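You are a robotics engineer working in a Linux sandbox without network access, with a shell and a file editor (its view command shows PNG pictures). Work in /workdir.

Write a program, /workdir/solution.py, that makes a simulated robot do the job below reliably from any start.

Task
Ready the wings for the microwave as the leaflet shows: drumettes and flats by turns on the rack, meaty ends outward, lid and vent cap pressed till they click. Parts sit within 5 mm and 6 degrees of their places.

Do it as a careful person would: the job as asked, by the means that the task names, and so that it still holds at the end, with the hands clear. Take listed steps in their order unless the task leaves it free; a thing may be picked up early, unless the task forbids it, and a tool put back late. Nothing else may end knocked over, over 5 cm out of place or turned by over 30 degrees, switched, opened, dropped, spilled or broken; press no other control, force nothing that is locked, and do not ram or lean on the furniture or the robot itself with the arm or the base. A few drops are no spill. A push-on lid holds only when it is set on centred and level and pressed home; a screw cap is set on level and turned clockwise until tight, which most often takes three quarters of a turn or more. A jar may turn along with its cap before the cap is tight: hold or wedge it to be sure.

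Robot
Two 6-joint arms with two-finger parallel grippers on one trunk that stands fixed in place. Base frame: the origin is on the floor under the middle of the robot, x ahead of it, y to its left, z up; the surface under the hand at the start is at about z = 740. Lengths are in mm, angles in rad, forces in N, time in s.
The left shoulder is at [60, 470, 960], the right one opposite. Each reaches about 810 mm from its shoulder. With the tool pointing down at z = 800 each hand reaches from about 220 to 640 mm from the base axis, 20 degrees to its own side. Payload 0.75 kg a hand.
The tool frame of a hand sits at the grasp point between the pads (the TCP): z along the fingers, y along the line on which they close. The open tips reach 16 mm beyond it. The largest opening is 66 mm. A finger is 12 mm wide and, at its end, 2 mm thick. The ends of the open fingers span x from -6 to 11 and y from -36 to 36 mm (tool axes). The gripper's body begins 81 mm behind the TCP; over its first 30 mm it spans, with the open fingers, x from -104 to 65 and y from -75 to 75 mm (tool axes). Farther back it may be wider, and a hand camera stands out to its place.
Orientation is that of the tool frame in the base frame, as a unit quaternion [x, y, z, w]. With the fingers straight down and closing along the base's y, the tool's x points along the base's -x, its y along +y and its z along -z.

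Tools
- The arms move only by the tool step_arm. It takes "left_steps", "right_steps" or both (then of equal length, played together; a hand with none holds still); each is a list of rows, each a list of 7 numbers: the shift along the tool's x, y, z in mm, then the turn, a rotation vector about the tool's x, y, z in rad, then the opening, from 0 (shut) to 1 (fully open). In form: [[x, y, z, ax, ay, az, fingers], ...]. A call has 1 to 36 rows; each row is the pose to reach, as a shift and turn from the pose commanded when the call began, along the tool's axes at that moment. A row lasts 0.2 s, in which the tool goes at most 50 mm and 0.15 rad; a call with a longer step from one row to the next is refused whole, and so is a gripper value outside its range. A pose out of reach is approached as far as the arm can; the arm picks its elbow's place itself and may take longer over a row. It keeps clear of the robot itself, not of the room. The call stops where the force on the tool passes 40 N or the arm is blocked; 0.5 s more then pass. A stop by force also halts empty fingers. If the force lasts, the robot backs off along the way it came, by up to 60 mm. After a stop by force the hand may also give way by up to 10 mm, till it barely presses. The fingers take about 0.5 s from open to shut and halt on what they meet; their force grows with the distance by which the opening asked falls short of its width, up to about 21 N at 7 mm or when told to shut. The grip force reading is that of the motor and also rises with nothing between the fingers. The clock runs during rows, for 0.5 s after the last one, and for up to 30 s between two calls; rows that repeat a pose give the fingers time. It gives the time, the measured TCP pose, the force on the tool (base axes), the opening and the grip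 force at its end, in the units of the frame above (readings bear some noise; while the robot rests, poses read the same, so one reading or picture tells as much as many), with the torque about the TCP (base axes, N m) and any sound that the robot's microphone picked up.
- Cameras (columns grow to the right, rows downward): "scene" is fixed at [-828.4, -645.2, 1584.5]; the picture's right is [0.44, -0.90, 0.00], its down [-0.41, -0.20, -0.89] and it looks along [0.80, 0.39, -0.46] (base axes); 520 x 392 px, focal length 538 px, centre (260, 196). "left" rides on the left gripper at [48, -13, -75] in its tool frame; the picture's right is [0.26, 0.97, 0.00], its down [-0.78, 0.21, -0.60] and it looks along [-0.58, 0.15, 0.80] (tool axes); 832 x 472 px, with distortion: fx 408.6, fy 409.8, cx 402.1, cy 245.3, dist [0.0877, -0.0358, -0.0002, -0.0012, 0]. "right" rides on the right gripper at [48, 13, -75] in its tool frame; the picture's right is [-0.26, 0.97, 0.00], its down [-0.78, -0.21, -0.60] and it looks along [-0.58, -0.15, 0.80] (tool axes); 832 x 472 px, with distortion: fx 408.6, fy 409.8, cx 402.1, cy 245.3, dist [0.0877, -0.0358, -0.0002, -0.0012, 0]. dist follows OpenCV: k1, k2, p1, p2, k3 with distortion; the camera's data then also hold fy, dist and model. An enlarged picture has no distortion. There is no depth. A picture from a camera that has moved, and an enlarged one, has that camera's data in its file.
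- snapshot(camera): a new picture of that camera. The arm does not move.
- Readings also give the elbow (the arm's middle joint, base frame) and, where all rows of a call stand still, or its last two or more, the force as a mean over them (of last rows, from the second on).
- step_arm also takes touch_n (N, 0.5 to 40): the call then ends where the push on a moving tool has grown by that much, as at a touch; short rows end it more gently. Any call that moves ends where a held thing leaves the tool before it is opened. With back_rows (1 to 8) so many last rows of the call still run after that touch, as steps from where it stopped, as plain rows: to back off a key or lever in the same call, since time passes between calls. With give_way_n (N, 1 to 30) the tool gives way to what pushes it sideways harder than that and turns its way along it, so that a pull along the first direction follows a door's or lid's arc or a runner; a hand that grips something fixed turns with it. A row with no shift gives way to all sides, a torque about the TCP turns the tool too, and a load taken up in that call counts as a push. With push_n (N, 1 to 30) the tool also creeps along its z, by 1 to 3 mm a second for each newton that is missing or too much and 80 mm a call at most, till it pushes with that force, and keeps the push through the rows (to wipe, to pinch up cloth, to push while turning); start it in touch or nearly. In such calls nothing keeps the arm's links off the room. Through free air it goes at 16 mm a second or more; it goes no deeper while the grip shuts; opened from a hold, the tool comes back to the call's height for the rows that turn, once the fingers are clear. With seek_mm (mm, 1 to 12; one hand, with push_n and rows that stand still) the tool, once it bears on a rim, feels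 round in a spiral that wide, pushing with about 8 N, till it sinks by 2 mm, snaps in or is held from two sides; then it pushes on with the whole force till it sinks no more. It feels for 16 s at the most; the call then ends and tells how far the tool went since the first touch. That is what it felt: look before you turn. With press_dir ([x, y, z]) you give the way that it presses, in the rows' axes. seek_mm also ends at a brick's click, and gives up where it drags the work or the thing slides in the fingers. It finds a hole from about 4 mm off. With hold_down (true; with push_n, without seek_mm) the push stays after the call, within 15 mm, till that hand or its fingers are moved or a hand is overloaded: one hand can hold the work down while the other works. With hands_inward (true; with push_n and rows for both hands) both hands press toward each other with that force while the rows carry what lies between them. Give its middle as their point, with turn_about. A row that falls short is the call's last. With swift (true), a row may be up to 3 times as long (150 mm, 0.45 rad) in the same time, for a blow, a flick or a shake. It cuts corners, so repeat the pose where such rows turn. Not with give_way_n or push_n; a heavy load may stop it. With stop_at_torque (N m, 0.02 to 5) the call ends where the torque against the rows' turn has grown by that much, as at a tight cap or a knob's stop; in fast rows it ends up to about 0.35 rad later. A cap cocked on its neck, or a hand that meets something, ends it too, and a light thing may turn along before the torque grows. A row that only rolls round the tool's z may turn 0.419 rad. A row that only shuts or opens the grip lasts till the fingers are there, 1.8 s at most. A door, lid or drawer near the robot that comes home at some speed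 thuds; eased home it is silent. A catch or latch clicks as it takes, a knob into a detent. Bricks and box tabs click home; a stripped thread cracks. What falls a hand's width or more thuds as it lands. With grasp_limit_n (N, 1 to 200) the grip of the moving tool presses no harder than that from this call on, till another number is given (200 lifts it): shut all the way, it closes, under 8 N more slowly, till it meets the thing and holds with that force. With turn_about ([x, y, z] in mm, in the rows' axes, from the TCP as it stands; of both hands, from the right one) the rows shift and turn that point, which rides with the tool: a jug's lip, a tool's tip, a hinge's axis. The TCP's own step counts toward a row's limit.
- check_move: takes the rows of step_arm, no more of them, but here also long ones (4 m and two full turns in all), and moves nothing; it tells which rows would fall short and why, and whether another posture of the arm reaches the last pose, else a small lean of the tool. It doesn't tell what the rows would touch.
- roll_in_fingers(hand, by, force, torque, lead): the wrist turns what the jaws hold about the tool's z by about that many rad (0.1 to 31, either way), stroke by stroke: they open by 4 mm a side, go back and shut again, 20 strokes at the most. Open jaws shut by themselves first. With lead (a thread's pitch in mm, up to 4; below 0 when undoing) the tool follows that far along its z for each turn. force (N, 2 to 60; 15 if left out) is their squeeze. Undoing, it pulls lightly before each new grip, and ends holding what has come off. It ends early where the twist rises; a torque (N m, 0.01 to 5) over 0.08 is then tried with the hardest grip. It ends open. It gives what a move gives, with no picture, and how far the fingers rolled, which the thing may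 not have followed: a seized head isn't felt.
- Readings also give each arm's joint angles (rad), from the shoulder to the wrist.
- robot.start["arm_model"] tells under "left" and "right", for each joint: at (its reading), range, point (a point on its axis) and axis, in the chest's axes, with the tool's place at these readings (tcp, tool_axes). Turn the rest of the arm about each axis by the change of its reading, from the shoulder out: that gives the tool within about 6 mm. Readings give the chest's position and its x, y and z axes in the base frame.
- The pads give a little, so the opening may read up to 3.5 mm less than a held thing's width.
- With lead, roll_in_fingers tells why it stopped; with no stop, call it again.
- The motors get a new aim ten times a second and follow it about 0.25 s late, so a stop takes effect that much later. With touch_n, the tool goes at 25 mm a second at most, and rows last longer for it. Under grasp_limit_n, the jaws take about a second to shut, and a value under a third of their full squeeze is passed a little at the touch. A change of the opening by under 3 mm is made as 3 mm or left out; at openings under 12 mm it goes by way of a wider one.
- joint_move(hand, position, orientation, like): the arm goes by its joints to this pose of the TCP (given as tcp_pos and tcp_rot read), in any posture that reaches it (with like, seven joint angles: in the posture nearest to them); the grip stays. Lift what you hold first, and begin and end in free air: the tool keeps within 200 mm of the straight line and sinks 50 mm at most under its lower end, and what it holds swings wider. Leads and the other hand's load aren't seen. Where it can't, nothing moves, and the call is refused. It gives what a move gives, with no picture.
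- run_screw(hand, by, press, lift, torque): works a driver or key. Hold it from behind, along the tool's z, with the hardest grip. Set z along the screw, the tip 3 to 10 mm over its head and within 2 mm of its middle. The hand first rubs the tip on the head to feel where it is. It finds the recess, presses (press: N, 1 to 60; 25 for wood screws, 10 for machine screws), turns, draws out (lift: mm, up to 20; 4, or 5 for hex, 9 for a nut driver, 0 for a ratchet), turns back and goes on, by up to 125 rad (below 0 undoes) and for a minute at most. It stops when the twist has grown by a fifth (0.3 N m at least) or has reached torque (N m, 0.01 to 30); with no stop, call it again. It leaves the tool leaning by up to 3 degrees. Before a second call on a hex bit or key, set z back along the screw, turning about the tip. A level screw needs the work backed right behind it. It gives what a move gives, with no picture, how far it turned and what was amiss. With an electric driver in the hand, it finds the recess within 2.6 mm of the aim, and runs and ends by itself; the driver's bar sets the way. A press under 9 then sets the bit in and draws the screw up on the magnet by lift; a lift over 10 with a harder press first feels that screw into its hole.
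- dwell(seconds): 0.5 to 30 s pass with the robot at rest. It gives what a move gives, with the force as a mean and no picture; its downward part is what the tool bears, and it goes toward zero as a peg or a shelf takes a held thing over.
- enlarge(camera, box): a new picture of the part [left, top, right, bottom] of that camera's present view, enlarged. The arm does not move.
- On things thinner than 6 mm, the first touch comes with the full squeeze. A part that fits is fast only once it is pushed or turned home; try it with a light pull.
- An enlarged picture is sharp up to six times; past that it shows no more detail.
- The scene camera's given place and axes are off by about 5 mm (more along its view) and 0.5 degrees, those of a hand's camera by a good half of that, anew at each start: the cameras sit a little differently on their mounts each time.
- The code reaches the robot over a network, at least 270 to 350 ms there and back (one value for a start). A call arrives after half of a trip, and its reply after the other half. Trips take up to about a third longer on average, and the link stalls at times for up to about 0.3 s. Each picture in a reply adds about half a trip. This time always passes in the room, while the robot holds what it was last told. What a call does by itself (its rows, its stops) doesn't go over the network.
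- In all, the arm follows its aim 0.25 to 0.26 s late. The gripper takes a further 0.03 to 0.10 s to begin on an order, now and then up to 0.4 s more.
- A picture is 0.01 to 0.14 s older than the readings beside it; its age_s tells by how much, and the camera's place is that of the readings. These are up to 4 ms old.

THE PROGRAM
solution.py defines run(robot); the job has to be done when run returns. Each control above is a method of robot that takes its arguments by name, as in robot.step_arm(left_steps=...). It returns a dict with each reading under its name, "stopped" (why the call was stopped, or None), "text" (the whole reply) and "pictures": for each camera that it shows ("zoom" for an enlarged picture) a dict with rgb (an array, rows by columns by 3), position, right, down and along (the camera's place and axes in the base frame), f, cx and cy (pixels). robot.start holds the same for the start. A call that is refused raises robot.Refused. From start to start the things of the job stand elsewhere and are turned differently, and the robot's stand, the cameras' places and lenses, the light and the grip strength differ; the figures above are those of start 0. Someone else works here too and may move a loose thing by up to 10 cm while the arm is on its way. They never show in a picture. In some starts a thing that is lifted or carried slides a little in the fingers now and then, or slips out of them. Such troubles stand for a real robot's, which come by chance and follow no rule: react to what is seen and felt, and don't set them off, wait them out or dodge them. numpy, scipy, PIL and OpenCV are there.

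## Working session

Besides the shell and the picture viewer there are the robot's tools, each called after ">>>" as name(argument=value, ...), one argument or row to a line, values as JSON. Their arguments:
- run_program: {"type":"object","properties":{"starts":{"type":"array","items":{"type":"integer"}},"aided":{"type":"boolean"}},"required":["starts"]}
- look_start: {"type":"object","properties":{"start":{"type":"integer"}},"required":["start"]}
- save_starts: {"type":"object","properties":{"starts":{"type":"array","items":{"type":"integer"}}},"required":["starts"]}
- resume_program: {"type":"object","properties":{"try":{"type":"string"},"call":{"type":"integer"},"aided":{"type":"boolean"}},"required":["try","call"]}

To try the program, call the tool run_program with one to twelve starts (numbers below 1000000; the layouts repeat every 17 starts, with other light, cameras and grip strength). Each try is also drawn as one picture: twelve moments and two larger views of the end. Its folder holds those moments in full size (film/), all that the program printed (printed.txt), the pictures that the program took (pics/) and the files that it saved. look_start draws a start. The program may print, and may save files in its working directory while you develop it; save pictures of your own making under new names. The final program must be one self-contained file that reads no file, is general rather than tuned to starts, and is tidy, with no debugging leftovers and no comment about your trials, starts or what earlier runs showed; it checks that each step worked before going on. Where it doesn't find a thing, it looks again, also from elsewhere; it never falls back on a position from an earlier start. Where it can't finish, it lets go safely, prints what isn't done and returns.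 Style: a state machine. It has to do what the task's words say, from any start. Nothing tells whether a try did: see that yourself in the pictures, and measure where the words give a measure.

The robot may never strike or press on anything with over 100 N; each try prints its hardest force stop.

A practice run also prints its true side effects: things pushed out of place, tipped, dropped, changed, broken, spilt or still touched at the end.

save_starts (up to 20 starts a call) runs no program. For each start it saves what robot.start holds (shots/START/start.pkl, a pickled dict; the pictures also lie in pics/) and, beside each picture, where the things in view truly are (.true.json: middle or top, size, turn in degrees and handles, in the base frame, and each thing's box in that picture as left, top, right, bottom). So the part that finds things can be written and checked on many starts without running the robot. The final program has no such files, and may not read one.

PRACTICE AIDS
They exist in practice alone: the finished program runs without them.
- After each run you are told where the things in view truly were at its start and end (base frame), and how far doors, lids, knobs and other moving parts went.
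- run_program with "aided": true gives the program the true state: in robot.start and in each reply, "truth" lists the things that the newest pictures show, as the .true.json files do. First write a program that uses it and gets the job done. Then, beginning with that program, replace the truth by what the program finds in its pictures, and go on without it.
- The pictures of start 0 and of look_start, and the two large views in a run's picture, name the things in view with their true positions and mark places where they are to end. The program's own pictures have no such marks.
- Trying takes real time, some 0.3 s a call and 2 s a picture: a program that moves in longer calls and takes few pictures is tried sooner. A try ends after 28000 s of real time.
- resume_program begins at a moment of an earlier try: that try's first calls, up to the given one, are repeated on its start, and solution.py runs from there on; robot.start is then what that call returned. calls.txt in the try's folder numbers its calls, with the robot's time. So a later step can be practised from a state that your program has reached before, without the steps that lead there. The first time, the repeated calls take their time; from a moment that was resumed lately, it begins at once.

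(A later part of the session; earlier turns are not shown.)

```bash
cd /workdir; cat src/a_geometry.py src/b_camera.py src/g_arm.py
```

```text
"""Assemble the microwave wing platter as its leaflet shows.

Order: dish, rack, sauce pot, lid, drumettes, flats, cover, vent cap.
Lengths are in mm and angles in rad. A pose is a 4 x 4 matrix in the base frame.
"""
import itertools
import re
from collections import Counter, namedtuple
from contextlib import suppress
from dataclasses import dataclass, replace

import cv2
import numpy as np
from scipy.ndimage import distance_transform_edt, map_coordinates
from scipy.optimize import least_squares
from scipy.spatial.transform import Rotation

norm, inv = np.linalg.norm, np.linalg.inv
DEG = np.pi / 180
TABLE = 740.0
DECK_EDGE, DECK_TOP = 175.0, 845.0  # the hands keep this far from the deck on which the arms stand
FULL_OPENING = 66.0


class Setback(Exception):
    """A step did not work this time."""


class OutOfReach(Setback):
    """No arm can do a step where the things now stand."""


def options(*ranges):
    """Every combination of the ranges' values, one array for each range."""
    return np.array(list(itertools.product(*ranges)), float).T


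# ---------------------------------------------------------------- poses

def turn(axis, angle):
    """Rotation matrices about the x, y or z axis (0, 1, 2)."""
    i, j = (axis + 1) % 3, (axis + 2) % 3
    m = np.zeros(np.shape(angle) + (3, 3))
    m[..., axis, axis] = 1
    m[..., i, i] = m[..., j, j] = np.cos(angle)
    m[..., j, i] = np.sin(angle)
    m[..., i, j] = -np.sin(angle)
    return m


def frame(rot, pos):
    pose = np.zeros(np.broadcast_shapes(np.shape(rot)[:-2], np.shape(pos)[:-1]) + (4, 4))
    pose[..., :3, :3], pose[..., :3, 3], pose[..., 3, 3] = rot, pos, 1
    return pose


def level(x, y, z, yaw=0.0):
    return frame(turn(2, yaw), [x, y, z])


def raised(pose, height):
    return level(0, 0, height) @ pose


def nudged(pose, step):
    """The pose shifted by step[:3] and turned about its own origin by step[3:] (base axes)."""
    return frame(Rotation.from_rotvec(step[3:]).as_matrix() @ pose[:3, :3], pose[:3, 3] + step[:3])


def gap(a, b):
    """The step that nudges pose a to pose b."""
    twist = Rotation.from_matrix(b[..., :3, :3] @ np.swapaxes(a[..., :3, :3], -1, -2)).as_rotvec()
    return np.concatenate([b[..., :3, 3] - a[..., :3, 3], twist], axis=-1)


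def alike(a, b, distance, angle):
    step = gap(a, b)
    return norm(step[:3]) < distance and norm(step[3:]) < angle


def carry(pose, points):
    """Points given in the frame of a pose, or of each of several poses, in the base frame."""
    origin = pose[:3, 3] if pose.ndim == 2 else pose[..., None, :3, 3]
    return np.asarray(points, float) @ np.swapaxes(pose[..., :3, :3], -1, -2) + origin


def yaw_of(pose):
    return np.arctan2(pose[..., 1, 0], pose[..., 0, 0])


def tilt_of(pose):
    return np.arccos(min(1.0, pose[2, 2]))


def heading_of(tool):
    """The direction that a hand's camera faces."""
    return np.arctan2(-tool[..., 0, 1], tool[..., 1, 1])


def apart(a, b):
    """The level distance between two poses."""
    return norm(a[..., :2, 3] - b[..., :2, 3], axis=-1)


def wrap(angle, period=2 * np.pi):
    return (angle + period / 2) % period - period / 2


def heading_vector(angle):
    return np.stack([np.cos(angle), np.sin(angle), np.zeros_like(angle)], axis=-1)


def circle(radius, z, count=48):
    return radius * heading_vector(np.arange(count) * 2 * np.pi / count) + [0, 0, z]


def hand_rotation(heading, tilt=0.0, roll=0.0):
    """Fingers down with the camera facing the heading, then swung toward it by tilt and to its left by roll."""
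    return turn(2, heading) @ turn(1, -tilt) @ turn(0, roll) @ np.diag([-1.0, 1.0, -1.0])


class Linkage:
    """Kinematics of an arm. Joints: waist, shoulder, elbow, forearm roll, wrist pitch, wrist roll."""
    LOW = np.array([-2.0, -0.9, 0.22, -1.6, 0.25, -3.0])
    HIGH = np.array([2.0, 1.405, 2.5, 1.6, 2.15, 3.0])
    EASE = np.array([0.2, 0.14, 0.4, 0.3, 0.2, 0.3])
    FLANGE = turn(1, np.pi / 2)

    def __init__(self, start, side):
        model = start["arm_model"][side]
        shoulder, elbow, wrist = np.array(model["point"])[[1, 3, 5]]
        self.shoulder = np.array(start["chest position"]) + shoulder @ np.array(start["chest axes"])
        self.upper, self.fore, self.hand = norm(elbow - shoulder), norm(wrist - elbow), norm(model["tcp"] - wrist)

    def forward(self, joints):
        q = np.moveaxis(joints, -1, 0)
        upper = turn(2, q[0]) @ turn(1, q[1] - np.pi / 2)
        fore = upper @ turn(1, q[2])
        rot = fore @ turn(0, q[3]) @ turn(1, q[4]) @ turn(0, q[5]) @ self.FLANGE
        wrist = self.shoulder + self.upper * upper[..., 0] + self.fore * fore[..., 0]
        return frame(rot, wrist + self.hand * rot[..., 2])

    def wrist(self, pose):
        return pose[..., :3, 3] - self.hand * pose[..., :3, 2] - self.shoulder

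    def inverse(self, pose):
        """Joint angles for tool poses; out of reach, the elbow comes out straight."""
        x, y, z = np.moveaxis(self.wrist(pose), -1, 0)
        bend = (x * x + y * y + z * z - self.upper ** 2 - self.fore ** 2) / (2 * self.upper * self.fore)
        elbow = np.arccos(np.clip(bend, -1, 1))
        waist = np.arctan2(y, x)
        shoulder = np.arctan2(np.hypot(x, y), z) - np.arctan2(self.fore * np.sin(elbow),
                                                              self.upper + self.fore * np.cos(elbow))
        fore = turn(2, waist) @ turn(1, shoulder + elbow - np.pi / 2)
        m = np.swapaxes(fore, -1, -2) @ pose[..., :3, :3] @ self.FLANGE.T
        return np.stack([waist, shoulder, elbow, np.arctan2(m[..., 1, 0], -m[..., 2, 0]),
                         np.arccos(np.clip(m[..., 0, 0], -1, 1)), np.arctan2(m[..., 0, 1], m[..., 0, 2])], axis=-1)

    def way(self, first, last, shares):
        """Postures between two others, along which the wrist's reach and the tool's height change evenly."""
        shares = np.r_[0, 1, shares]
        joints = first + np.outer(shares, last - first)
        poses = self.forward(joints)
        now = np.column_stack([norm(self.wrist(poses)[:, :2], axis=1), poses[:, 2, 3]])
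        out, up = (now[0] + np.outer(shares, now[1] - now[0]) - now).T
        poses[:, :3, 3] += out[:, None] * heading_vector(joints[:, 0]) + np.outer(up, [0, 0, 1])
        return self.inverse(poses[2:])

    def strain(self, joints):
        """A cost that rises as a joint nears the end of its range, and is infinite beyond it."""
        room = np.minimum(joints - self.LOW, self.HIGH - joints) / self.EASE
        cost = 2 * (np.maximum(0, 1 - room) ** 2).sum(axis=-1) + 0.02 * joints[..., 5] ** 2
        return np.where(room.min(axis=-1) > 0, cost, np.inf)


# ---------------------------------------------------------------- pictures

TABLE_COLOUR = np.array([0.78, 1.0, 0.86])


def camera_pose(picture):
    u, _, vt = np.linalg.svd(np.array([picture["right"], picture["down"], picture["along"]], float).T)
    return frame(u @ vt, picture["position"])


def white_balance(rgb):
    """Gains for red, green and blue that give the table in a picture its known colour."""
    pixels = cv2.GaussianBlur(rgb.astype(np.float32), (0, 0), 1.5).reshape(-1, 3)
    table = pixels[(abs(pixels / (pixels[:, 1:2] + 1e-3) - TABLE_COLOUR) < 0.13).all(axis=1) & (pixels[:, 1] > 40)]
    if len(table) < len(pixels) / 20:
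        return np.ones(3)
    seen = np.median(table, axis=0)
    return TABLE_COLOUR * seen[1] / seen


def colour_classes(grey, red, warm, green):
    """Maps from -1 to 1 that tell how well each pixel has a named colour."""
    def within(cue, low, high, soft=2):
        return np.clip(np.minimum(cue - low, high - cue) / soft, -1, 1)

    mint = np.minimum(within(green, 6, 22), within(red, -32, -7))
    light = np.median(grey[mint > 0]) if (mint > 0).mean() > 0.03 else 128
    neutral = np.minimum(within(green, -9, 6), within(red, -7, 16))
    meat = within(warm, 27, 200, 4)
    return {"mint": mint,
            "barbecue": np.minimum(meat, within(red, 0.71 * warm, 0.93 * warm)),
            "honey": np.minimum(meat, within(red, 0.42 * warm, 0.71 * warm)),
            "black": np.minimum(neutral, within(grey, 0, 0.85 * light, 5)),
            "white": np.minimum(neutral, within(grey, 0.85 * light, 999, 5)),
            "lime": np.minimum(within(green, 24, 200, 4), within(red, -200, -20, 4)),
            "scarlet": np.minimum(within(red, 45, 200, 6), within(warm - red, -15, 7, 3)),
            "sauce": np.minimum(within(red, 35, 200, 6), within(warm - red, 5, 40, 3))}


class View:
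    """A hand camera's picture, with the camera's pose and a mask of what is hidden."""

    def __init__(self, picture, pose, gains):
        self.pose, self.eye = pose, pose[:3, 3]
        self.focal = np.array([picture["f"], picture.get("fy", picture["f"])])
        self.centre = np.array([picture["cx"], picture["cy"]]) - 0.5
        self.distortion = np.array(picture.get("dist", np.zeros(5)), float)
        self.hidden = np.zeros(picture["rgb"].shape[:2], np.uint8)
        r, g, b = np.moveaxis(cv2.GaussianBlur((picture["rgb"] * gains).astype(np.float32), (0, 0), 0.8) + 12, -1, 0)
        total = r + g + b
        self.cues = {"grey": np.sqrt(total) * 6, "red": 200 * (r - g) / total, "warm": 200 * (r - b) / total,
                     "green": 200 * (g - (r + b) / 2) / total}
        self.cues.update(colour_classes(**self.cues), light=total / 6, redness=r - g, warmth=r - b,
                         greenness=g - (r + b) / 2)

    def project(self, points):
        x, y, z = np.moveaxis((np.asarray(points, float) - self.eye) @ self.pose[:3, :3], -1, 0)
        x, y = x / np.maximum(z, 1.0), y / np.maximum(z, 1.0)
        k1, k2, p1, p2, k3 = self.distortion
        r2 = np.minimum(x * x + y * y, 2.2)
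        k = 1 + r2 * (k1 + r2 * (k2 + r2 * k3))
        near = r2 < 2.2
        return np.stack([x * k + near * (2 * p1 * x * y + p2 * (r2 + 2 * x * x)),
                         y * k + near * (p1 * (r2 + 2 * y * y) + 2 * p2 * x * y)], -1) * self.focal + self.centre

    def outline(self, points, margin=0):
        """Mask of the convex body that these points span."""
        mask = np.zeros_like(self.hidden)
        ahead = (points - self.eye) @ self.pose[:3, 2] > 5
        if ahead.sum() > 2:
            hull = cv2.convexHull(np.clip(self.project(points[ahead]), -8000, 8000).round().astype(np.int32))
            cv2.fillConvexPoly(mask, hull, 1)
            if margin:
                cv2.polylines(mask, [hull], True, 1, 2 * margin)
        return mask

    def hide(self, points, margin=3):
        self.hidden |= self.outline(points, margin)

    def patches(self, colours, margin):
        """Mask of what has one of these colours."""
        mask = (np.max([self.cues[colour] for colour in colours], axis=0) > 0).astype(np.uint8)
        return cv2.dilate(cv2.morphologyEx(mask, cv2.MORPH_OPEN, np.ones((3, 3))), np.ones((2 * margin + 1,) * 2))

    def shows(self, pixels, hidden=None):
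        hidden = self.hidden if hidden is None else hidden
        limit = np.array(hidden.shape[::-1]) - 3
        inside = ((pixels > 2) & (pixels < limit)).all(axis=-1)
        index = np.clip(pixels, 0, limit).round().astype(int)
        return inside & (hidden[index[..., 1], index[..., 0]] == 0)

    def sample(self, cue, pixels):
        return map_coordinates(self.cues[cue], [pixels[..., 1], pixels[..., 0]], order=1, mode="nearest")


# ---------------------------------------------------------------- moving an arm

CLEAR = TABLE + 160  # the height at which an empty hand travels


class Arm:
    """One arm with its camera. Poses given to it and by it are true ones, as far as its calibration knows."""
    STIFFNESS = np.array([43, 265, 227, 10.4, 37.1, 10.4]) * 1000  # N mm / rad

    def __init__(self, robot, side):
        self.robot, self.side, self.clicks = robot, side, 0
        self.linkage = Linkage(robot.start, side)
        self.take_in(robot.start)
        self.calibration = Calibration(self.linkage, self.reading, robot.start["pictures"][side])
        self.command, self.opening, self.trim = self.reading, FULL_OPENING, np.zeros((2, 6))

    def call(self, control, **arguments):
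        try:
            reply = getattr(self.robot, control)(**arguments)
        except self.robot.Refused as refusal:
            raise Setback(f"{control} was refused: {refusal}") from None
        self.clicks += bool(re.search("heard.*(snap|click)", reply["text"]))
        return reply

    def take_in(self, reply):
        self.reply = reply
        rot = Rotation.from_quat(reply[self.side + "_tcp_rot"]).as_matrix()
        self.reading = frame(rot, reply[self.side + "_tcp_pos"])
        self.joints = self.linkage.inverse(self.reading)
        self.width = min(FULL_OPENING, reply[self.side + "_gripper_width"])

    @property
    def tool(self):
        return self.calibration.tool(self.joints)

    def look(self):
        return self.calibration.view(self.call("snapshot", camera=self.side)["pictures"][self.side], self.width)

    def send(self, commands, **settings):
        """Run commanded poses as the rows of one call."""
        steps = inv(self.command) @ np.array(commands)
        rows = np.column_stack([steps[:, :3, 3], Rotation.from_matrix(steps[:, :3, :3]).as_rotvec(),
                                np.full(len(steps), self.opening / FULL_OPENING)])
        self.take_in(self.call("step_arm", **{self.side + "_steps": rows.round(6).tolist()}, **settings))
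        if self.reply["stopped"] or "out of reach" in self.reply["text"]:
            self.command = self.reading
            raise Setback(f"the {self.side} arm stopped: {self.reply['stopped'] or 'out of reach'}")
        self.command = commands[-1]

    def band(self, joints):
        """The least and the most by which a command can lead each resting joint, for its friction and load."""
        lengths = self.linkage.upper, self.linkage.fore, self.linkage.hand
        upper, fore, hand = np.sin(np.cumsum(joints[[1, 2, 4]])) * lengths / 1000
        low = [-5.5, 7.5 - 82 * (upper + fore), -6 - 33 * fore, -2.5, -2.5 - 35 * hand, -5]
        high = [5.5, -20 * (upper + fore), 5 - 28 * fore, 2.5, 2.5 - 35 * hand, 5]
        return np.sort(np.array([low, high]) / 1000 + self.trim, axis=0)

    def at_ease(self):
        """The joint commands that keep the arm where it is, pressing on nothing."""
        return self.joints + self.band(self.joints).mean(axis=0)

    def get_in_step(self):
        """In free air, give the arm an absolute command, so that later rows start from a known one."""
        command = self.linkage.forward(self.at_ease())
        self.take_in(self.call("joint_move", hand=self.side, position=command[:3, 3].tolist(),
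                               orientation=Rotation.from_matrix(command[:3, :3]).as_quat().tolist(),
                               like=self.reply[self.side + "_joint angles"]))
        self.command = command

    def response(self, command, joints):
        """Where friction and gravity leave the joints under a command."""
        least, most = self.linkage.inverse(command) - self.band(joints)[::-1]
        return np.clip(joints, least, most)

    def move(self, goal, speed=30.0):
        """Go to a pose, easing in and out, each joint led past its friction; speed is in mm a row."""
        if not alike(self.command, self.linkage.forward(self.at_ease()), 25, 0.08):
            self.ramp(self.at_ease())
        at, last = self.joints, self.calibration.joints(goal)
        probe = self.linkage.forward(self.linkage.way(at, last, np.linspace(0, 1, 13)))
        strides = gap(probe[:-1], probe[1:])
        rows = 12 * 1.5 * max(norm(strides[:, :3], axis=1).max() / speed, norm(strides[:, 3:], axis=1).max() / 0.11)
        t = np.linspace(0, 1, int(rows) + 3)[1:]
        self.trim[:] = 0
        lead, aims = self.linkage.inverse(self.command) - at, []
        for joints in self.linkage.way(at, last, t * t * (3 - 2 * t)):
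            lead = np.clip(lead + 4 * (joints - at), *self.band(joints))
            aims.append(joints + lead)
            at = joints
        for some in np.array_split(aims, 1 + len(aims) // 36):
            self.send(self.linkage.forward(some))

    def shift(self, goal, point=(0, 0, 0), stride=4.0):
        """Bring a point of the tool to a place by rows without a turn, which the arm follows most finely."""
        command, joints, commands = self.command.copy(), self.joints, []
        start = carry(self.tool, point)
        for place in np.linspace(start, goal, min(31, int(norm(goal - start) / stride) + 3))[1:]:
            for _ in range(12):
                miss = place - carry(self.calibration.tool(self.response(command, joints)), point)
                command[:3, 3] += miss * min(1, 3.5 / (norm(miss) + 1e-9))
            joints = self.response(command, joints)
            commands.append(command.copy())
        self.send(commands + [command] * 5)
        upper_edge = self.linkage.inverse(command) > self.at_ease()
        self.trim = np.clip(self.trim + 0.7 * (joints - self.joints) * [~upper_edge, upper_edge], -0.007, 0.007)

    def settle(self, goal, point=(0, 0, 0), stride=4.0):
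        """Shift till the point is where it should be. Gives False, and pushes no further, if something holds it off."""
        for count in range(5):
            miss = norm((carry(self.tool, point) - goal) * [1, 1, 0.6])
            if miss < 0.8:
                break
            if count and miss > 4.5:
                return False
            self.shift(goal, point, stride)
        return True

    def ramp(self, aim):
        """Change the joints' commands evenly."""
        self.send(self.linkage.forward(np.linspace(self.linkage.inverse(self.command), aim, 6)[[1, 2, 3, 4, 5, 5]]))

    def press(self, forces):
        """Push straight down, harder and harder, till a click is heard; then ease off."""
        levers = (self.linkage.forward(self.joints + 1e-3 * np.eye(6))[:, 2, 3] - self.reading[2, 3]) / 1e-3
        rest, clicks, play = self.at_ease(), self.clicks, np.ptp(self.band(self.joints), axis=0) / 2
        for force in forces:
            give = -force * levers / self.STIFFNESS
            self.ramp(rest + give + np.clip(give, -play, play))
            if self.clicks > clicks:
                break
        self.ramp(self.at_ease())

    def grip(self, opening, force=200):
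        """Open or shut the fingers, and wait till they have come to rest."""
        self.opening = opening
        for _ in range(4):
            before = self.width
            self.send([self.command] * 3, grasp_limit_n=force)
            if min(abs(self.width - opening) / 6, abs(self.width - before)) < 0.5:
                return

    def bearing(self, point):
        return np.arctan2(*(np.asarray(point)[:2] - self.linkage.shoulder[:2])[::-1])

    def strain(self, poses):
        return self.linkage.strain(self.calibration.joints(poses))

    def aloft(self, pose, height):
        """The pose raised to a height if it is lower, and drawn in toward the shoulder till it is in reach."""
        pose = raised(pose, max(0, height - pose[2, 3]))
        while self.calibration.joints(pose)[2] < self.linkage.LOW[2]:
            pose = level(*-4 * heading_vector(self.bearing(pose[:3, 3]))) @ pose
        return pose

    def travel(self, goal, height=CLEAR, speed=42.0):
        """Rise to a height if need be, cross over, and come down to the goal."""
        if self.tool[2, 3] < height - 5:
            self.move(self.aloft(self.tool, height))
        if self.opening and self.tool[2, 3] > CLEAR - 20:
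            self.get_in_step()
        self.move(self.aloft(goal, height), speed)
        if goal[2, 3] < height:
            self.move(goal, speed / 2)

    def vantages(self, target, distance, heading, tilt, roll=0.0):
        """Tool poses from which the camera has the target above the fingertips, and the strain of each."""
        rot = hand_rotation(self.bearing(target) + heading, tilt, roll)
        sight = carry(self.calibration.mount, np.multiply.outer(distance, [0, -0.2, 0.98]))
        poses = frame(rot, target - np.einsum("...ij,...j->...i", rot, sight))
        x, z = poses[:, 0, 3], poses[:, 2, 3]
        return poses, np.where((z > CLEAR - 10) & (x > 200) & (x < 660), self.strain(poses), np.inf)
```

```bash
cd /workdir; cat src/c_shapes.py src/d_parts.py; cat dev/mk.sh dev/y1.py dev/z9.py dev/z1.py dev/z7.py
```

```text
# ---------------------------------------------------------------- fitting edges to a picture

# An edge is a set of points with their tangents, the way across it, and how colour cues change that way
# (1: rises, -1: falls, 0: either).
Edge = namedtuple("Edge", "points along across cues")
Fit = namedtuple("Fit", "pose covariance share count")


# Stretches of a ring, by how much its outside faces the eye there.
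WHOLE, NEAR, FAR = (-1, 1), (0.08, 1), (-1, 0)


def ring_edge(eye, radius, z, stretch=WHOLE, **cues):
    """A stretch of a level circle."""
    out = circle(1, 0, int(np.clip(400 * radius / norm(eye), 72, 300)))
    points = radius * out + [0, 0, z]
    facing = (out * (eye - points)).sum(axis=1) / norm(eye - points, axis=1)
    keep = (facing > stretch[0]) & (facing < stretch[1])
    return Edge(points[keep], np.cross([0, 0, 1], out[keep]), out[keep], cues)


def wall_edge(eye, radius, bottom, top, **cues):
    """The two outlines of an upright cylinder."""
    spread = np.arccos(min(1.0, radius / max(1.0, norm(eye[:2]))))
    heights = np.linspace(bottom, top, 12)[1:-1] if spread > 0.5 else np.zeros(0)
    out = heading_vector(np.arctan2(eye[1], eye[0]) + np.repeat([-spread, spread], len(heights)))
    up = np.tile([0.0, 0, 1], (len(out), 1))
    return Edge(radius * out + up * np.tile(heights, 2)[:, None], up, out, cues)


def body_edge(eye, mesh, **cues):
    """The outline of a body that is given as a stack of cross-sections."""
    middle = mesh.mean(axis=(0, 1))
    distance = norm(middle - eye)
    ahead = (middle - eye) / distance
    plane = np.linalg.svd(ahead[None])[2][1:]
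    depth = (mesh - eye) @ ahead
    flat = (mesh - eye) @ plane.T * (4 * distance / np.maximum(depth, 20))[..., None] + 300
    mask = np.zeros((600, 600), np.uint8)
    for pair in zip(flat, flat[1:]):
        cv2.fillConvexPoly(mask, cv2.convexHull(np.vstack(pair).round().astype(np.int32)), 1)
    line = cv2.findContours(mask, cv2.RETR_EXTERNAL, cv2.CHAIN_APPROX_NONE)[0][0][:, 0].astype(float)
    tangent = (np.roll(line, -7, axis=0) - np.roll(line, 7, axis=0))[::9]
    tangent /= norm(tangent, axis=1, keepdims=True) + 1e-9
    nearest = np.argmin(norm(line[::9, None] - flat.reshape(-1, 2), axis=-1), axis=1)
    points = eye + (ahead + (line[::9] - 300) @ plane / (4 * distance)) * depth.ravel()[nearest, None]
    return Edge(points, tangent @ plane, (tangent[:, ::-1] * [-1, 1]) @ plane, cues)


def trace(view, pose, edges, reach, hidden):
    """Search across each edge for where the picture shows it: points, normals, found pixels, and which were found."""
    steps = np.arange(-reach - 1, reach + 1.01, 0.5)
    results = []
    for edge in edges:
        points = carry(pose, edge.points)
        pixels = view.project(points)
        keep = view.shows(pixels, hidden)
        points, pixels = points[keep], pixels[keep]
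        along = view.project(points + 0.2 * edge.along[keep] @ pose[:3, :3].T) - pixels
        along /= norm(along, axis=1, keepdims=True) + 1e-9
        normal = along[:, ::-1] * [1, -1]
        across = view.project(points + 0.2 * edge.across[keep] @ pose[:3, :3].T) - pixels
        normal *= np.where((across * normal).sum(axis=1) < 0, -1, 1)[:, None]
        line = pixels[:, None] + steps[:, None] * normal[:, None]
        slope = 0
        for cue, sign in edge.cues.items():
            profile = sum(view.sample(cue, line + k * along[:, None]) for k in (-1.5, 0, 1.5)) / 3
            change = profile[:, 2:] - profile[:, :-2]
            slope += sign * change if sign else abs(change)
        best = 1 + np.argmax(slope[:, 1:-1] / (1 + (steps[2:-2] / reach) ** 2), axis=1)
        before, peak, after = (slope[np.arange(len(best)), best + k] for k in (-1, 0, 1))
        between = np.clip(0.25 * (before - after) / np.minimum(before - 2 * peak + after, -1e-6), -0.5, 0.5)
        found = pixels + (steps[best + 1] + between)[:, None] * normal
        good = (peak > 1.2) & (peak >= 0.97 * np.maximum(before, after)) & view.shows(found, hidden)
        results.append((edge.points[keep], normal, found, good))
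    return [np.concatenate(column) for column in zip(*results)]


def fit_edges(view, edges_from, pose, guess, spread, reaches, hidden, grain):
    """Refine a pose till the part's edges lie on the picture's. spread: how far it may lie from the guess."""
    prior = np.diag(1 / np.asarray(spread, float) ** 2)
    for reach in reaches:
        local, normal, found, good = trace(view, pose, edges_from(carry(inv(pose), view.eye)), reach, hidden)
        for _ in range(4):
            points = carry(pose, local)
            pixels = view.project(points)
            miss = ((found - pixels) * normal).sum(axis=1)
            slope = np.stack([((view.project(points + 0.1 * e) - pixels) * normal).sum(axis=1) * 10
                              for e in np.eye(3)], axis=1)
            jacobian = np.hstack([slope, np.cross(points - pose[:3, 3], slope)])
            scale = max(0.6 * grain, reach / 4)
            weight = good / (scale ** 2 + miss ** 2) / (1 + good.sum() / 60)
            information = jacobian.T @ (weight[:, None] * jacobian)
            pose = nudged(pose, np.linalg.solve(information + prior,
                                                jacobian.T @ (weight * miss) - prior @ gap(guess, pose)))
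    count = int((good & (abs(miss) < 1.2 * grain)).sum())
    return Fit(pose, inv(information + prior), count / max(1, len(good)), count)


# ---------------------------------------------------------------- the parts

def rack_ribs(offset=0.0):
    """Points along the rack's slats and rails, shifted across them by offset half widths, and that direction."""
    bay, slat, side = options(range(8), range(7), (-12, 0, 12))
    out = heading_vector(bay * np.pi / 4)
    slats = out * (52 + 9 * slat + 1.5 * offset)[:, None] + np.cross([0, 0, 1], out) * side[:, None] + [0, 0, 3.2]
    bay, radius, side = options(range(8), range(63, 100, 7), (-21.65, 21.65))
    sideways = heading_vector((bay + 2) * np.pi / 4)
    rails = heading_vector(bay * np.pi / 4) * radius[:, None] + sideways * (side + 0.9 * offset)[:, None] + [0, 0, 11]
    return np.vstack([slats, rails]), np.vstack([out, sideways])


def rack_pattern(view, pose, hidden):
    pixels = [view.project(carry(pose, rack_ribs(offset)[0])) for offset in (0, -3, 3)]
    rib, before, after = (view.sample("grey", p) for p in pixels)
    return (np.clip(rib - np.maximum(before, after), -2, 4) * view.shows(pixels[0], hidden)).sum()


def cap_pattern(view, pose, hidden):
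    pixels = view.project(carry(pose, circle(12.3, 17, 8)))
    return (np.maximum(0, 50 - view.sample("red", pixels)) * view.shows(pixels, hidden)).sum()


def dish_edges(eye):
    return [ring_edge(eye, 123, 30, (-1, 0.02), green=1), ring_edge(eye, 123, 30, (0.02, 1), grey=-1)]


def filled_dish_edges(eye):
    return [ring_edge(eye, 123, 30, (-1, -0.12), green=1), ring_edge(eye, 120, 30, (-0.12, 1), grey=1)]


def rack_outline(eye):
    return [ring_edge(eye, 112, 3, FAR, grey=1), ring_edge(eye, 112, 0, NEAR, grey=1)]


def rack_edges(eye):
    ribs = [(*rack_ribs(side), -side) for side in (-1, 1)]
    return rack_outline(eye) + [Edge(points, np.cross([0, 0, 1], out), out, {"grey": sign})
                                for points, out, sign in ribs]


def pot_edges(eye):
    return [ring_edge(eye, 23, 48, light=-1), ring_edge(eye, 19.7, 48, light=1)]


def tipped_edges(eye):
    ends = np.array([np.roll(circle(23, x, 24), 1, axis=1) + [0, 0, 23] for x in (-24, 24)])
    return [body_edge(eye, ends, greenness=0.5, light=-0.5)]


def lid_edges(eye):
    return [ring_edge(eye, 26.3, 8.8, FAR, greenness=-1), ring_edge(eye, 26.5, 0, NEAR, green=-1, greenness=-0.3)]


def cap_outline(eye):
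    return [ring_edge(eye, 22.7, 15, FAR, redness=-1), ring_edge(eye, 22.8, 0, NEAR, redness=-1)]


def cap_edges(eye):
    out = np.tile(circle(1, 0, 6), (8, 1))
    holes = np.repeat(circle(12.1, 17, 8), 6, axis=0) + 2.4 * out
    return cap_outline(eye) + [Edge(holes, np.cross([0, 0, 1], out), out, {"redness": 1})]


def cover_edges(eye):
    rims = [ring_edge(eye, radius, z, stretch, greenness=1, light=-1)
            for radius, z, stretch in ((129.5, 0, NEAR), (129.3, 11.2, FAR), (107, 66, FAR))]
    return rims + [ring_edge(eye, 18.9, 94.4, FAR, light=-1), ring_edge(eye, 18.9, 69, NEAR, light=-1),
                   wall_edge(eye, 18.9, 69, 94, light=-1), ring_edge(eye, 11.9, 94.4, NEAR, light=1)]


@dataclass(eq=False)
class Part:
    """A kind of thing: how it looks, how it is held and where it belongs. Its origin is the middle of its foot."""
    name: str
    radius: float
    height: float
    edges: object  # gives the edges that show from an eye
    stencil: tuple = ()  # rings in which it shows a colour: (colour, weight, inner radius, outer radius, height)
    seated_stencil: tuple = ()  # the same on the platter, where that differs
    outline: object = None  # the edges that do not depend on how it is turned, where these are not all
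    pattern: object = None  # tells how well its eightfold pattern lies on a picture
    roughness: float = 0.25
    handle: float = 0.0  # where along its x it is held
    width: float = 0.0  # across the handle
    squeeze: float = 200.0  # the most that the fingers may press on it, in N
    tips: float = 0.0  # height of the fingertips that hold it
    lean: float = 0.0  # the most that the hand may tilt on it
    seat: float = TABLE  # height of its foot in the finished platter
    entry: float = 0.0  # how far above the seat it enters what takes it
    roll: float = 0.0  # how far it has rolled over about its x
    solid: tuple = ()  # the rings (radius, height) that bound what is opaque of it, where that is not all

    def hull(self, pose):
        rings = self.solid or ((self.radius, 0), (self.radius, self.height))
        return carry(pose, np.vstack([circle(*ring) for ring in rings]))


DISH = Part("dish", 123, 30, dish_edges,
            (("mint", -1, 0, 112, 30), ("white", 1, 100, 118, 30), ("mint", 2, 130, 146, 30)),
            handle=98, tips=21, lean=25 * DEG)
RACK = Part("rack", 112, 24, rack_edges, (("black", 1, 0, 104, 3), ("black", -1, 118, 130, 3)),
            (("mint", -1, 0, 112, 25), ("black", 1, 30, 104, 3), ("white", 1, 116, 122, 25), ("mint", 2, 130, 146, 25)),
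            rack_outline, rack_pattern, width=54, tips=8, lean=43 * DEG, seat=TABLE + 5, entry=25)
POT = Part("pot", 23, 48, pot_edges, (("sauce", 2, 0, 12, 38), ("white", 1, 20, 24, 48), ("sauce", -1, 27, 40, 38)),
           width=46, tips=28, lean=30 * DEG, seat=TABLE + 9, entry=20)
LID = Part("lid", 26.5, 23, lid_edges, (("lime", 1, 0, 24, 10), ("lime", -1, 32, 42, 10)),
           width=18, tips=11.5, lean=25 * DEG, seat=TABLE + 50, entry=7, solid=((26.5, 0), (26.5, 9), (9, 23)))
COVER = Part("cover", 130, 94, cover_edges,
             (("mint", -2, 120, 127, 5), ("mint", 1, 134, 146, 5), ("mint", 1, 30, 105, 5), ("mint", -1, 11, 18, 94)),
             (("mint", -1, 0, 127, 5), ("mint", 1, 134, 146, 5), ("white", 1, 12, 18, 94)),
             width=38, tips=74, lean=35 * DEG, seat=TABLE + 22, entry=8, solid=((19, 69), (19, 94)))
CAP = Part("cap", 23, 17, cap_edges, (("scarlet", 1, 0, 21, 16), ("scarlet", -1, 32, 42, 16)), (),
           cap_outline, cap_pattern, width=46, tips=3, lean=25 * DEG, seat=TABLE + 105, entry=11)

FILLED_DISH = replace(DISH, edges=filled_dish_edges)
# The dish is drawn by shut fingers inside its wall (DISH), or pushed by open ones from outside (WALL).
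WALL = replace(DISH, handle=-142, width=46, tips=14, lean=12 * DEG)
# The rack is lifted by its hub (RACK), and slid by the two rails of a bay.
RAIL_PAIR = replace(RACK, handle=88, width=45, tips=4.5, lean=30 * DEG)
# The pot on its side, with x toward its mouth.
TIPPED = Part("pot", 33, 46, tipped_edges, (("white", 1, 0, 18, 35), ("white", -1, 40, 50, 23)), roughness=0.5)


def plan_grid(centre, half, step):
    xs, ys = (c + np.arange(-half, half + 1, step) for c in centre[:2])
    return np.stack([*np.meshgrid(xs, ys, indexing="ij"), np.zeros((len(xs), len(ys)))], axis=-1)


def plan_view(view, cue, grid, z):
    """A cue as seen from straight above at height z; zero where the picture does not show it."""
    pixels = view.project(grid + [0, 0, z])
    return view.sample(cue, pixels) * view.shows(pixels)


def spot(view, stencil, centre, span, foot):
    """The best few poses within span of the centre at which the picture's colours match a stencil."""
    outer = max(ring[3] for ring in stencil)
    step = 4.0 if outer > 80 else 2.5
    grid = plan_grid(centre, span + outer, step)
    radii = norm(plan_grid((0, 0), step * (outer // step), step), axis=-1)
    score = 0
    for colour, weight, low, high, z in stencil:
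        kernel = ((radii >= low) & (radii <= high)).astype(np.float32)
        score += weight * cv2.filter2D(plan_view(view, colour, grid, foot + z), -1, kernel / kernel.sum(),
                                       borderType=cv2.BORDER_CONSTANT)
    score /= sum(abs(ring[1]) for ring in stencil)
    score[norm(grid[..., :2] - centre[:2], axis=-1) > span] = -1
    for _ in range(3):
        best = np.unravel_index(np.argmax(score), score.shape)
        if score[best] < 0.25:
            return
        yield level(*grid[best][:2], foot)
        score[norm(grid - grid[best], axis=-1) < 0.6 * outer] = -1


def see_through(view, pose):
    """Whether the table shows within a large round thing, as it does through the cover but not through the dish."""
    pixels = view.project(carry(pose, np.vstack([circle(radius, 10) for radius in (45, 65, 85, 105)])))
    green = view.sample("green", pixels)[view.shows(pixels)]
    return ((green > 4.5) & (green < 20)).sum() > 0.3 * len(green)


def spot_tipped(view, centre, span, known=None):
    """The pose of a pot on its side, either way round: near a known pose, or within span of the centre; or None."""
    guesses = [guess @ level(0, 0, 0, yaw)
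               for guess in spot(view, TIPPED.stencil, centre, span, TABLE) for yaw in np.arange(6) * np.pi / 6]
    fits = [fit_part(view, TIPPED, guess, [6, 6, 4, 0.02, 0.05, 0.3], view.hidden)
            for guess in guesses + ([] if known is None else [known])]
    fits = [fit for fit in fits if fit.share > 0.58 and fit.count > 30]
    return max(fits, key=lambda fit: fit.share).pose if fits else None


def mouth_ahead(view, pose):
    """How strongly a view tells that the tipped pot's reddish inside, and not its foot, lies toward +x."""
    end = np.sign(carry(inv(pose), view.eye)[0])
    face = carry(pose, np.roll(circle(12, 24 * end, 12), 1, axis=1) + [0, 0, 23])
    facing, pixels = pose[:3, 0] @ (view.eye - face[0]) / norm(view.eye - face[0]), view.project(face)
    return facing * (view.sample("red", pixels).mean() - 5) * view.shows(pixels).all() * (end * facing > 0.15)


def set_down(view, part, pose, foot):
    """The level pose at a known height that lies on the same line of sight as a fitted one."""
    ray = view.eye - pose[:3, 3] - [0, 0, part.height / 2]
    return level(*pose[:3, 3] + ray * (foot - pose[2, 3]) / ray[2], yaw_of(pose))


def fit_part(view, part, guess, spread, hidden=None):
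    """Fit a part from a guess that is some millimetres off."""
    pixels_per_mm = view.focal[0] / norm(guess[:3, 3] - view.eye)
    grain = max(1.0, part.roughness * pixels_per_mm / 1.2)
    wide = np.clip(2.0 * max(spread[:3]) * pixels_per_mm, 5, 22)
    pose = fit_edges(view, part.outline or part.edges, guess, guess, spread, (wide, wide / 2, 3 * grain),
                     hidden, grain).pose
    starts = [(pose, guess)]
    if part.pattern:
        turns = [level(0, 0, 0, yaw) for yaw in np.arange(-22.5, 22.5, 0.75) * DEG]
        scores = np.array([part.pattern(view, pose @ trial, hidden) for trial in turns])
        best = turns[np.argmax(sum(np.roll(scores, k) * (5 - abs(k)) for k in range(-4, 5)))]
        starts += [(pose @ best, guess @ best), (guess, guess)]
    return max((fit_edges(view, part.edges, *start, spread, grain * np.array([2.5, 2, 2]), hidden, grain)
                for start in starts), key=lambda fit: fit.share)
#!/bin/bash
# mk.sh [devfile]: builds solution.py
cd /workdir; cat src/[a-z]_*.py > solution.py
if [ -n "$1" ]; then cat dev/wrap.py dev/$1 >> solution.py; fi
python3 -m py_compile solution.py && wc -l solution.py

def run(robot):
    r,J,H=restore(robot,'034_start43',255)
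    H.places[POT]=level(306,-171,740); H.astray.add(POT)
    spy(Bench,'tipped_pot',lambda res,s,a:print('tipped',None if res is None else (res[:3,3],yaw_of(res)/DEG,tilt_of(res)/DEG),r.truth['sauce pot']))
    spy(Hands,'look_in_hand',lambda res,s,**k:print('held',s.hold.pose[:3,3],s.hold.arm.width,r.truth['sauce pot']['tilt']))
    spy(Hands,'put_back',lambda res,s:print('put back',s.hold.arm.tool[:3,2],s.hold.refuge[:3,2:].T,r.truth['sauce pot']))
    spy(Hands,'stand_pot_up',lambda res,s:print('stood',r.truth['sauce pot']))
    for k in range(3):
        try: H.let_go(); print(J.seat(POT)); break
        except Setback as e: print('setback',e)
    r.save()

def inject(r,J,H,P):
    rng=np.random.default_rng(int(abs(r.start['left_tcp_pos'][0]*10+r.start['right_tcp_pos'][1]*1000))); travel=Arm.travel; n=Counter()
    J.states=[s for s in J.states if 'on the rack' not in s[0]]
    def f(arm,goal,height=CLEAR,speed=42.):
        if H.hold and H.hold.arm is arm and n[H.hold.part]<1 and height!=CLEAR:
            part=H.hold.part; n[part]+=1; u=rng.choice([0,rng.uniform(0,1),rng.uniform(0,1),rng.uniform(.7,1)])
            a,b=arm.aloft(arm.tool,height),arm.aloft(goal,height)
            mid=arm.calibration.tool(arm.linkage.way(arm.calibration.joints(a),arm.calibration.joints(b),[u])[0])
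            travel(arm,mid,height,speed); arm.grip(min(66,part.width+14)); arm.move(arm.aloft(raised(arm.tool,40),0)); arm.look()
            t=tru(r,part); P('INJECTED DROP',part.name,'u %.2f'%u,t); print('drop',part.name,'u %.2f'%u,t,'off dish %.0f'%norm(t[:2]-H.places[DISH][:2,3]))
            raise Setback('injected')
        return travel(arm,goal,height,speed)
    Arm.travel=f
def tline(r,part,pose):
    t=tru(r,part,pose[:3,3]) if part in MESHES else tru(r,part)
    if t is None: return 'no truth'
    return 'err %s yaw %.1f tilt %.1f/%.0f'%((pose[:3,3]-t[:3]).round(1),np.degrees(wrap(yaw_of(pose)-np.radians(t[3]),2*np.pi if part in MESHES else np.pi/4)),np.degrees(tilt_of(pose)),t[4])
_run=run
def run(robot):
    r=Logged(robot); watch(r); J=Job(r); H=J.hands; out=open('trace.txt','w'); last={}
    def P(*a): print(len(r.log)-1,'L%d'%(len(r.looks)-1),*a,file=out); out.flush()
    g=globals(); f0=g['fit_part']
    def fp(view,part,*a,**k):
        f=f0(view,part,*a,**k); last.setdefault('fits',[]).append('%.2f/%d'%(f.share,f.count)); return f
    g['fit_part']=fp
    def fits(): return ' '.join(last.pop('fits',[]))
    spy(Bench,'sight',lambda res,s,arm,view,part,near,span:P('  sight',arm.side,part.name,None if res is None else '%s %s'%(res[:3,3].round(1),tline(r,part,res)),fits()))
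    spy(Bench,'wings_in',lambda res,s,*a:(fits(),[P('  wing',w.kind.name,w.lie and round(w.lie.roll/DEG),'%.2f'%w.share,w.pose[:3,3].round(1),tline(r,w.kind,w.pose),'sure %.2f'%w.sure) for w in res]))
    spy(Hands,'look_in_hand',lambda res,s,**k:P('  held',s.hold.part.name,s.hold.pose[:3,3].round(1),(s.hold.arm.tool@s.hold.pose)[:3,3].round(1),tline(r,s.hold.part,s.hold.arm.tool@s.hold.pose),fits(),'w',s.hold.arm.width))
    spy(Hands,'approach',lambda res,s,arm,part,*a:P('approach',arm.side,part.name,'tool',res[1][:3,3].round(),'lean %.0f'%np.degrees(np.arccos(-res[1][2,2])),'q',arm.calibration.joints(res[1])))
    spy(Hands,'reach',lambda res,s,arm,tool,o:P(' reached',gap(tool,arm.tool)/[1,1,1,DEG,DEG,DEG]))
    spy(Hands,'lower',lambda res,s,t,h:P(' lowered',res,gap(t,s.hold.arm.tool@s.hold.pose)/[1,1,1,DEG,DEG,DEG],'q',s.hold.arm.joints,'F',s.hold.arm.reply[s.hold.arm.side+'_contact_force']))
    spy(Hands,'witness',lambda res,s:P('  witness',res,s.places[DISH][:3,3].round(1),tline(r,DISH,s.places[DISH]),fits()))
    spy(Bench,'align',lambda res,s:P('aligned',[np.degrees(a.calibration.swing).round(2) for a in s.arms]))
    spy(Hands,'drag',lambda res,s,arm,hold,step:P('dragged',arm.side,hold.handle,step))
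    spy(Arm,'press',lambda res,a,f:P(' pressed',a.clicks,[(np.round(x[2][a.side+'_contact_force']),np.round(x[2][a.side+'_tcp_pos'],1)) for x in r.log[-5:] if a.side+'_tcp_pos' in x[2]]))
    spy(Arm,'take_in',lambda res,a,rep:[P('  !!',x) for x in odd(rep) if x and not x.startswith('stops so')])
    spy(Hands,'berths',lambda res,s,a,*w:P('BERTHS',a.side,len(res[1])))
    spy(Hands,'cramped_plan',lambda res,s,a,w,o:P('CRAMPED',a.side,'%.1f'%res.cost,'obstr %.1f'%s.obstruction(res.tool,w.kind.width+14,w,o),(inv(w.pose)@res.tool)[:3,3],res.tool[:3,2],len(o)))
    spy(Hands,'approach_wing',lambda res,s,*a:P('  ready',res[2],'%.1f'%s.obstruction(res[1],res[0].kind.width+20,res[0],[])))
    spy(Hands,'roll_back',lambda res,s,a,w:P('ROLLED BACK',round(w.lie.roll/DEG)))
    if 'inject' in g: inject(r,J,H,P)
    spy(Job,'move_wing',lambda res,s,w,goal:P('MOVED',w.kind.name,'corrections',s.corrections))
    def wrapstate(name,f):
        def h():
            P('STATE',name,'cpu %.0f'%_tm.process_time())
            try: return f()
            except Setback as e: P('SETBACK',e); raise
        return h
    J.states=[(n,wrapstate(n,f)) for n,f in J.states]
    try: J.run()
    except Exception: _tb.print_exc()
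    finally: r.save(); print('calls',len(r.log),'looks',len(r.looks),'clock',H.left.reply['clock'],H.right.reply['clock'])
def tline(r,part,pose):
    t=tru(r,part,pose[:3,3]) if part in MESHES else tru(r,part)
    if t is None: return 'no truth'
    return 'err %s yaw %.1f tilt %.1f/%.0f'%((pose[:3,3]-t[:3]).round(1),np.degrees(wrap(yaw_of(pose)-np.radians(t[3]),2*np.pi if part in MESHES else np.pi/4)),np.degrees(tilt_of(pose)),t[4])
_run=run
def run(robot):
    r=Logged(robot); watch(r); J=Job(r); H=J.hands; out=open('trace.txt','w'); last={}
    def P(*a): print(len(r.log)-1,'L%d'%(len(r.looks)-1),*a,file=out); out.flush()
    g=globals(); f0=g['fit_part']
    def fp(view,part,*a,**k):
        f=f0(view,part,*a,**k); last.setdefault('fits',[]).append('%.2f/%d'%(f.share,f.count)); return f
    g['fit_part']=fp
    def fits(): return ' '.join(last.pop('fits',[]))
    spy(Bench,'sight',lambda res,s,arm,view,part,near,span:P('  sight',arm.side,part.name,None if res is None else '%s %s'%(res[:3,3].round(1),tline(r,part,res)),fits()))
    spy(Bench,'wings_in',lambda res,s,*a:(fits(),[P('  wing',w.kind.name,w.lie and round(w.lie.roll/DEG),'%.2f'%w.share,w.pose[:3,3].round(1),tline(r,w.kind,w.pose),'sure %.2f'%w.sure) for w in res]))
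    spy(Hands,'look_in_hand',lambda res,s,**k:P('  held',s.hold.part.name,s.hold.pose[:3,3].round(1),(s.hold.arm.tool@s.hold.pose)[:3,3].round(1),tline(r,s.hold.part,s.hold.arm.tool@s.hold.pose),fits(),'w',s.hold.arm.width))
    spy(Hands,'approach',lambda res,s,arm,part,*a:P('approach',arm.side,part.name,'tool',res[1][:3,3].round(),'lean %.0f'%np.degrees(np.arccos(-res[1][2,2])),'q',arm.calibration.joints(res[1])))
    spy(Hands,'reach',lambda res,s,arm,tool,o:P(' reached',gap(tool,arm.tool)/[1,1,1,DEG,DEG,DEG]))
    spy(Hands,'lower',lambda res,s,t,h:P(' lowered',res,gap(t,s.hold.arm.tool@s.hold.pose)/[1,1,1,DEG,DEG,DEG],'q',s.hold.arm.joints,'F',s.hold.arm.reply[s.hold.arm.side+'_contact_force']))
    spy(Hands,'witness',lambda res,s:P('  witness',res,s.places[DISH][:3,3].round(1),tline(r,DISH,s.places[DISH]),fits()))
    spy(Bench,'align',lambda res,s:P('aligned',[np.degrees(a.calibration.swing).round(2) for a in s.arms]))
    spy(Hands,'drag',lambda res,s,arm,hold,step:P('dragged',arm.side,hold.handle,step))
    spy(Arm,'press',lambda res,a,f:P(' pressed',a.clicks,[(np.round(x[2][a.side+'_contact_force']),np.round(x[2][a.side+'_tcp_pos'],1)) for x in r.log[-5:] if a.side+'_tcp_pos' in x[2]]))
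    spy(Arm,'take_in',lambda res,a,rep:[P('  !!',x) for x in odd(rep) if x and not x.startswith('stops so')])
    spy(Hands,'berths',lambda res,s,a,*w:P('BERTHS',a.side,len(res[1])))
    spy(Hands,'cramped_plan',lambda res,s,a,w,o:P('CRAMPED',a.side,'%.1f'%res.cost,'obstr %.1f'%s.obstruction(res.tool,w.kind.width+14,w,o),(inv(w.pose)@res.tool)[:3,3],res.tool[:3,2],len(o)))
    spy(Hands,'approach_wing',lambda res,s,*a:P('  ready',res[2],'%.1f'%s.obstruction(res[1],res[0].kind.width+20,res[0],[])))
    spy(Hands,'roll_back',lambda res,s,a,w:P('ROLLED BACK',round(w.lie.roll/DEG)))
    if 'inject' in g: inject(r,J,H,P)
    spy(Job,'move_wing',lambda res,s,w,goal:P('MOVED',w.kind.name,'corrections',s.corrections))
    def wrapstate(name,f):
        def h():
            P('STATE',name,'cpu %.0f'%_tm.process_time())
            try: return f()
            except Setback as e: P('SETBACK',e); raise
        return h
    J.states=[(n,wrapstate(n,f)) for n,f in J.states]
    try: J.run()
    except Exception: _tb.print_exc()
    finally: r.save(); print('calls',len(r.log),'looks',len(r.looks),'clock',H.left.reply['clock'],H.right.reply['clock'])

def inject(r,J,H,P):
    rng=np.random.default_rng(int(abs(r.start['left_tcp_pos'][0]*10+r.start['right_tcp_pos'][1]*1000))); put=Hands.put; n=[0]
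    def f(s,target,locate):
        arm,part=s.hold.arm,s.hold.part
        if part in MESHES and n[0]<4 and rng.random()<.4:
            n[0]+=1; a=s.hold.refuge; u=rng.choice([rng.uniform(0,.8),rng.uniform(.8,1.15),rng.uniform(.8,1.15)])
            place=raised(target,rng.uniform(45,70)); place[:2,3]=a[:2,3]+u*(target[:2,3]-a[:2,3])+rng.normal(0,8,2)
            try: tool=s.stance(place)
            except Setback: tool=raised(arm.tool,40)
            tool=nudged(tool,np.r_[0,0,0,tool[:3,0]*rng.uniform(-.5,.5)+rng.normal(0,.12,3)])
            if not np.isfinite(arm.strain(tool)): tool=raised(arm.tool,40)
            arm.travel(tool,850); arm.grip(50); arm.move(raised(arm.tool,40)); arm.look()
            t=tru(r,part,tool[:3,3]); P('INJECTED DROP',part.name,'u %.2f'%u,t); print('drop',part.name,t)
            raise Setback('injected')
        return put(s,target,locate)
    Hands.put=f
def tline(r,part,pose):
    t=tru(r,part,pose[:3,3]) if part in MESHES else tru(r,part)
    if t is None: return 'no truth'
    return 'err %s yaw %.1f tilt %.1f/%.0f'%((pose[:3,3]-t[:3]).round(1),np.degrees(wrap(yaw_of(pose)-np.radians(t[3]),2*np.pi if part in MESHES else np.pi/4)),np.degrees(tilt_of(pose)),t[4])
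_run=run
def run(robot):
    r=Logged(robot); watch(r); J=Job(r); H=J.hands; out=open('trace.txt','w'); last={}
    def P(*a): print(len(r.log)-1,'L%d'%(len(r.looks)-1),*a,file=out); out.flush()
    g=globals(); f0=g['fit_part']
    def fp(view,part,*a,**k):
        f=f0(view,part,*a,**k); last.setdefault('fits',[]).append('%.2f/%d'%(f.share,f.count)); return f
    g['fit_part']=fp
    def fits(): return ' '.join(last.pop('fits',[]))
    spy(Bench,'sight',lambda res,s,arm,view,part,near,span:P('  sight',arm.side,part.name,None if res is None else '%s %s'%(res[:3,3].round(1),tline(r,part,res)),fits()))
    spy(Bench,'wings_in',lambda res,s,*a:(fits(),[P('  wing',w.kind.name,w.lie and round(w.lie.roll/DEG),'%.2f'%w.share,w.pose[:3,3].round(1),tline(r,w.kind,w.pose),'sure %.2f'%w.sure) for w in res]))
    spy(Hands,'look_in_hand',lambda res,s,**k:P('  held',s.hold.part.name,s.hold.pose[:3,3].round(1),(s.hold.arm.tool@s.hold.pose)[:3,3].round(1),tline(r,s.hold.part,s.hold.arm.tool@s.hold.pose),fits(),'w',s.hold.arm.width))
    spy(Hands,'approach',lambda res,s,arm,part,*a:P('approach',arm.side,part.name,'tool',res[1][:3,3].round(),'lean %.0f'%np.degrees(np.arccos(-res[1][2,2])),'q',arm.calibration.joints(res[1])))
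    spy(Hands,'reach',lambda res,s,arm,tool,o:P(' reached',gap(tool,arm.tool)/[1,1,1,DEG,DEG,DEG]))
    spy(Hands,'lower',lambda res,s,t,h:P(' lowered',res,gap(t,s.hold.arm.tool@s.hold.pose)/[1,1,1,DEG,DEG,DEG],'q',s.hold.arm.joints,'F',s.hold.arm.reply[s.hold.arm.side+'_contact_force']))
    spy(Hands,'witness',lambda res,s:P('  witness',res,s.places[DISH][:3,3].round(1),tline(r,DISH,s.places[DISH]),fits()))
    spy(Bench,'align',lambda res,s:P('aligned',[np.degrees(a.calibration.swing).round(2) for a in s.arms]))
    spy(Hands,'drag',lambda res,s,arm,hold,step:P('dragged',arm.side,hold.handle,step))
    spy(Arm,'press',lambda res,a,f:P(' pressed',a.clicks,[(np.round(x[2][a.side+'_contact_force']),np.round(x[2][a.side+'_tcp_pos'],1)) for x in r.log[-5:] if a.side+'_tcp_pos' in x[2]]))
    spy(Arm,'take_in',lambda res,a,rep:[P('  !!',x) for x in odd(rep) if x and not x.startswith('stops so')])
    spy(Hands,'berths',lambda res,s,a,*w:P('BERTHS',a.side,len(res[1])))
    spy(Hands,'cramped_plan',lambda res,s,a,w,o:P('CRAMPED',a.side,'%.1f'%res.cost,'obstr %.1f'%s.obstruction(res.tool,w.kind.width+14,w,o),(inv(w.pose)@res.tool)[:3,3],res.tool[:3,2],len(o)))
    spy(Hands,'approach_wing',lambda res,s,*a:P('  ready',res[2],'%.1f'%s.obstruction(res[1],res[0].kind.width+20,res[0],[])))
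    spy(Hands,'roll_back',lambda res,s,a,w:P('ROLLED BACK',round(w.lie.roll/DEG)))
    if 'inject' in g: inject(r,J,H,P)
    spy(Job,'move_wing',lambda res,s,w,goal:P('MOVED',w.kind.name,'corrections',s.corrections))
    def wrapstate(name,f):
        def h():
            P('STATE',name,'cpu %.0f'%_tm.process_time())
            try: return f()
            except Setback as e: P('SETBACK',e); raise
        return h
    J.states=[(n,wrapstate(n,f)) for n,f in J.states]
    try: J.run()
    except Exception: _tb.print_exc()
    finally: r.save(); print('calls',len(r.log),'looks',len(r.looks),'clock',H.left.reply['clock'],H.right.reply['clock'])
```

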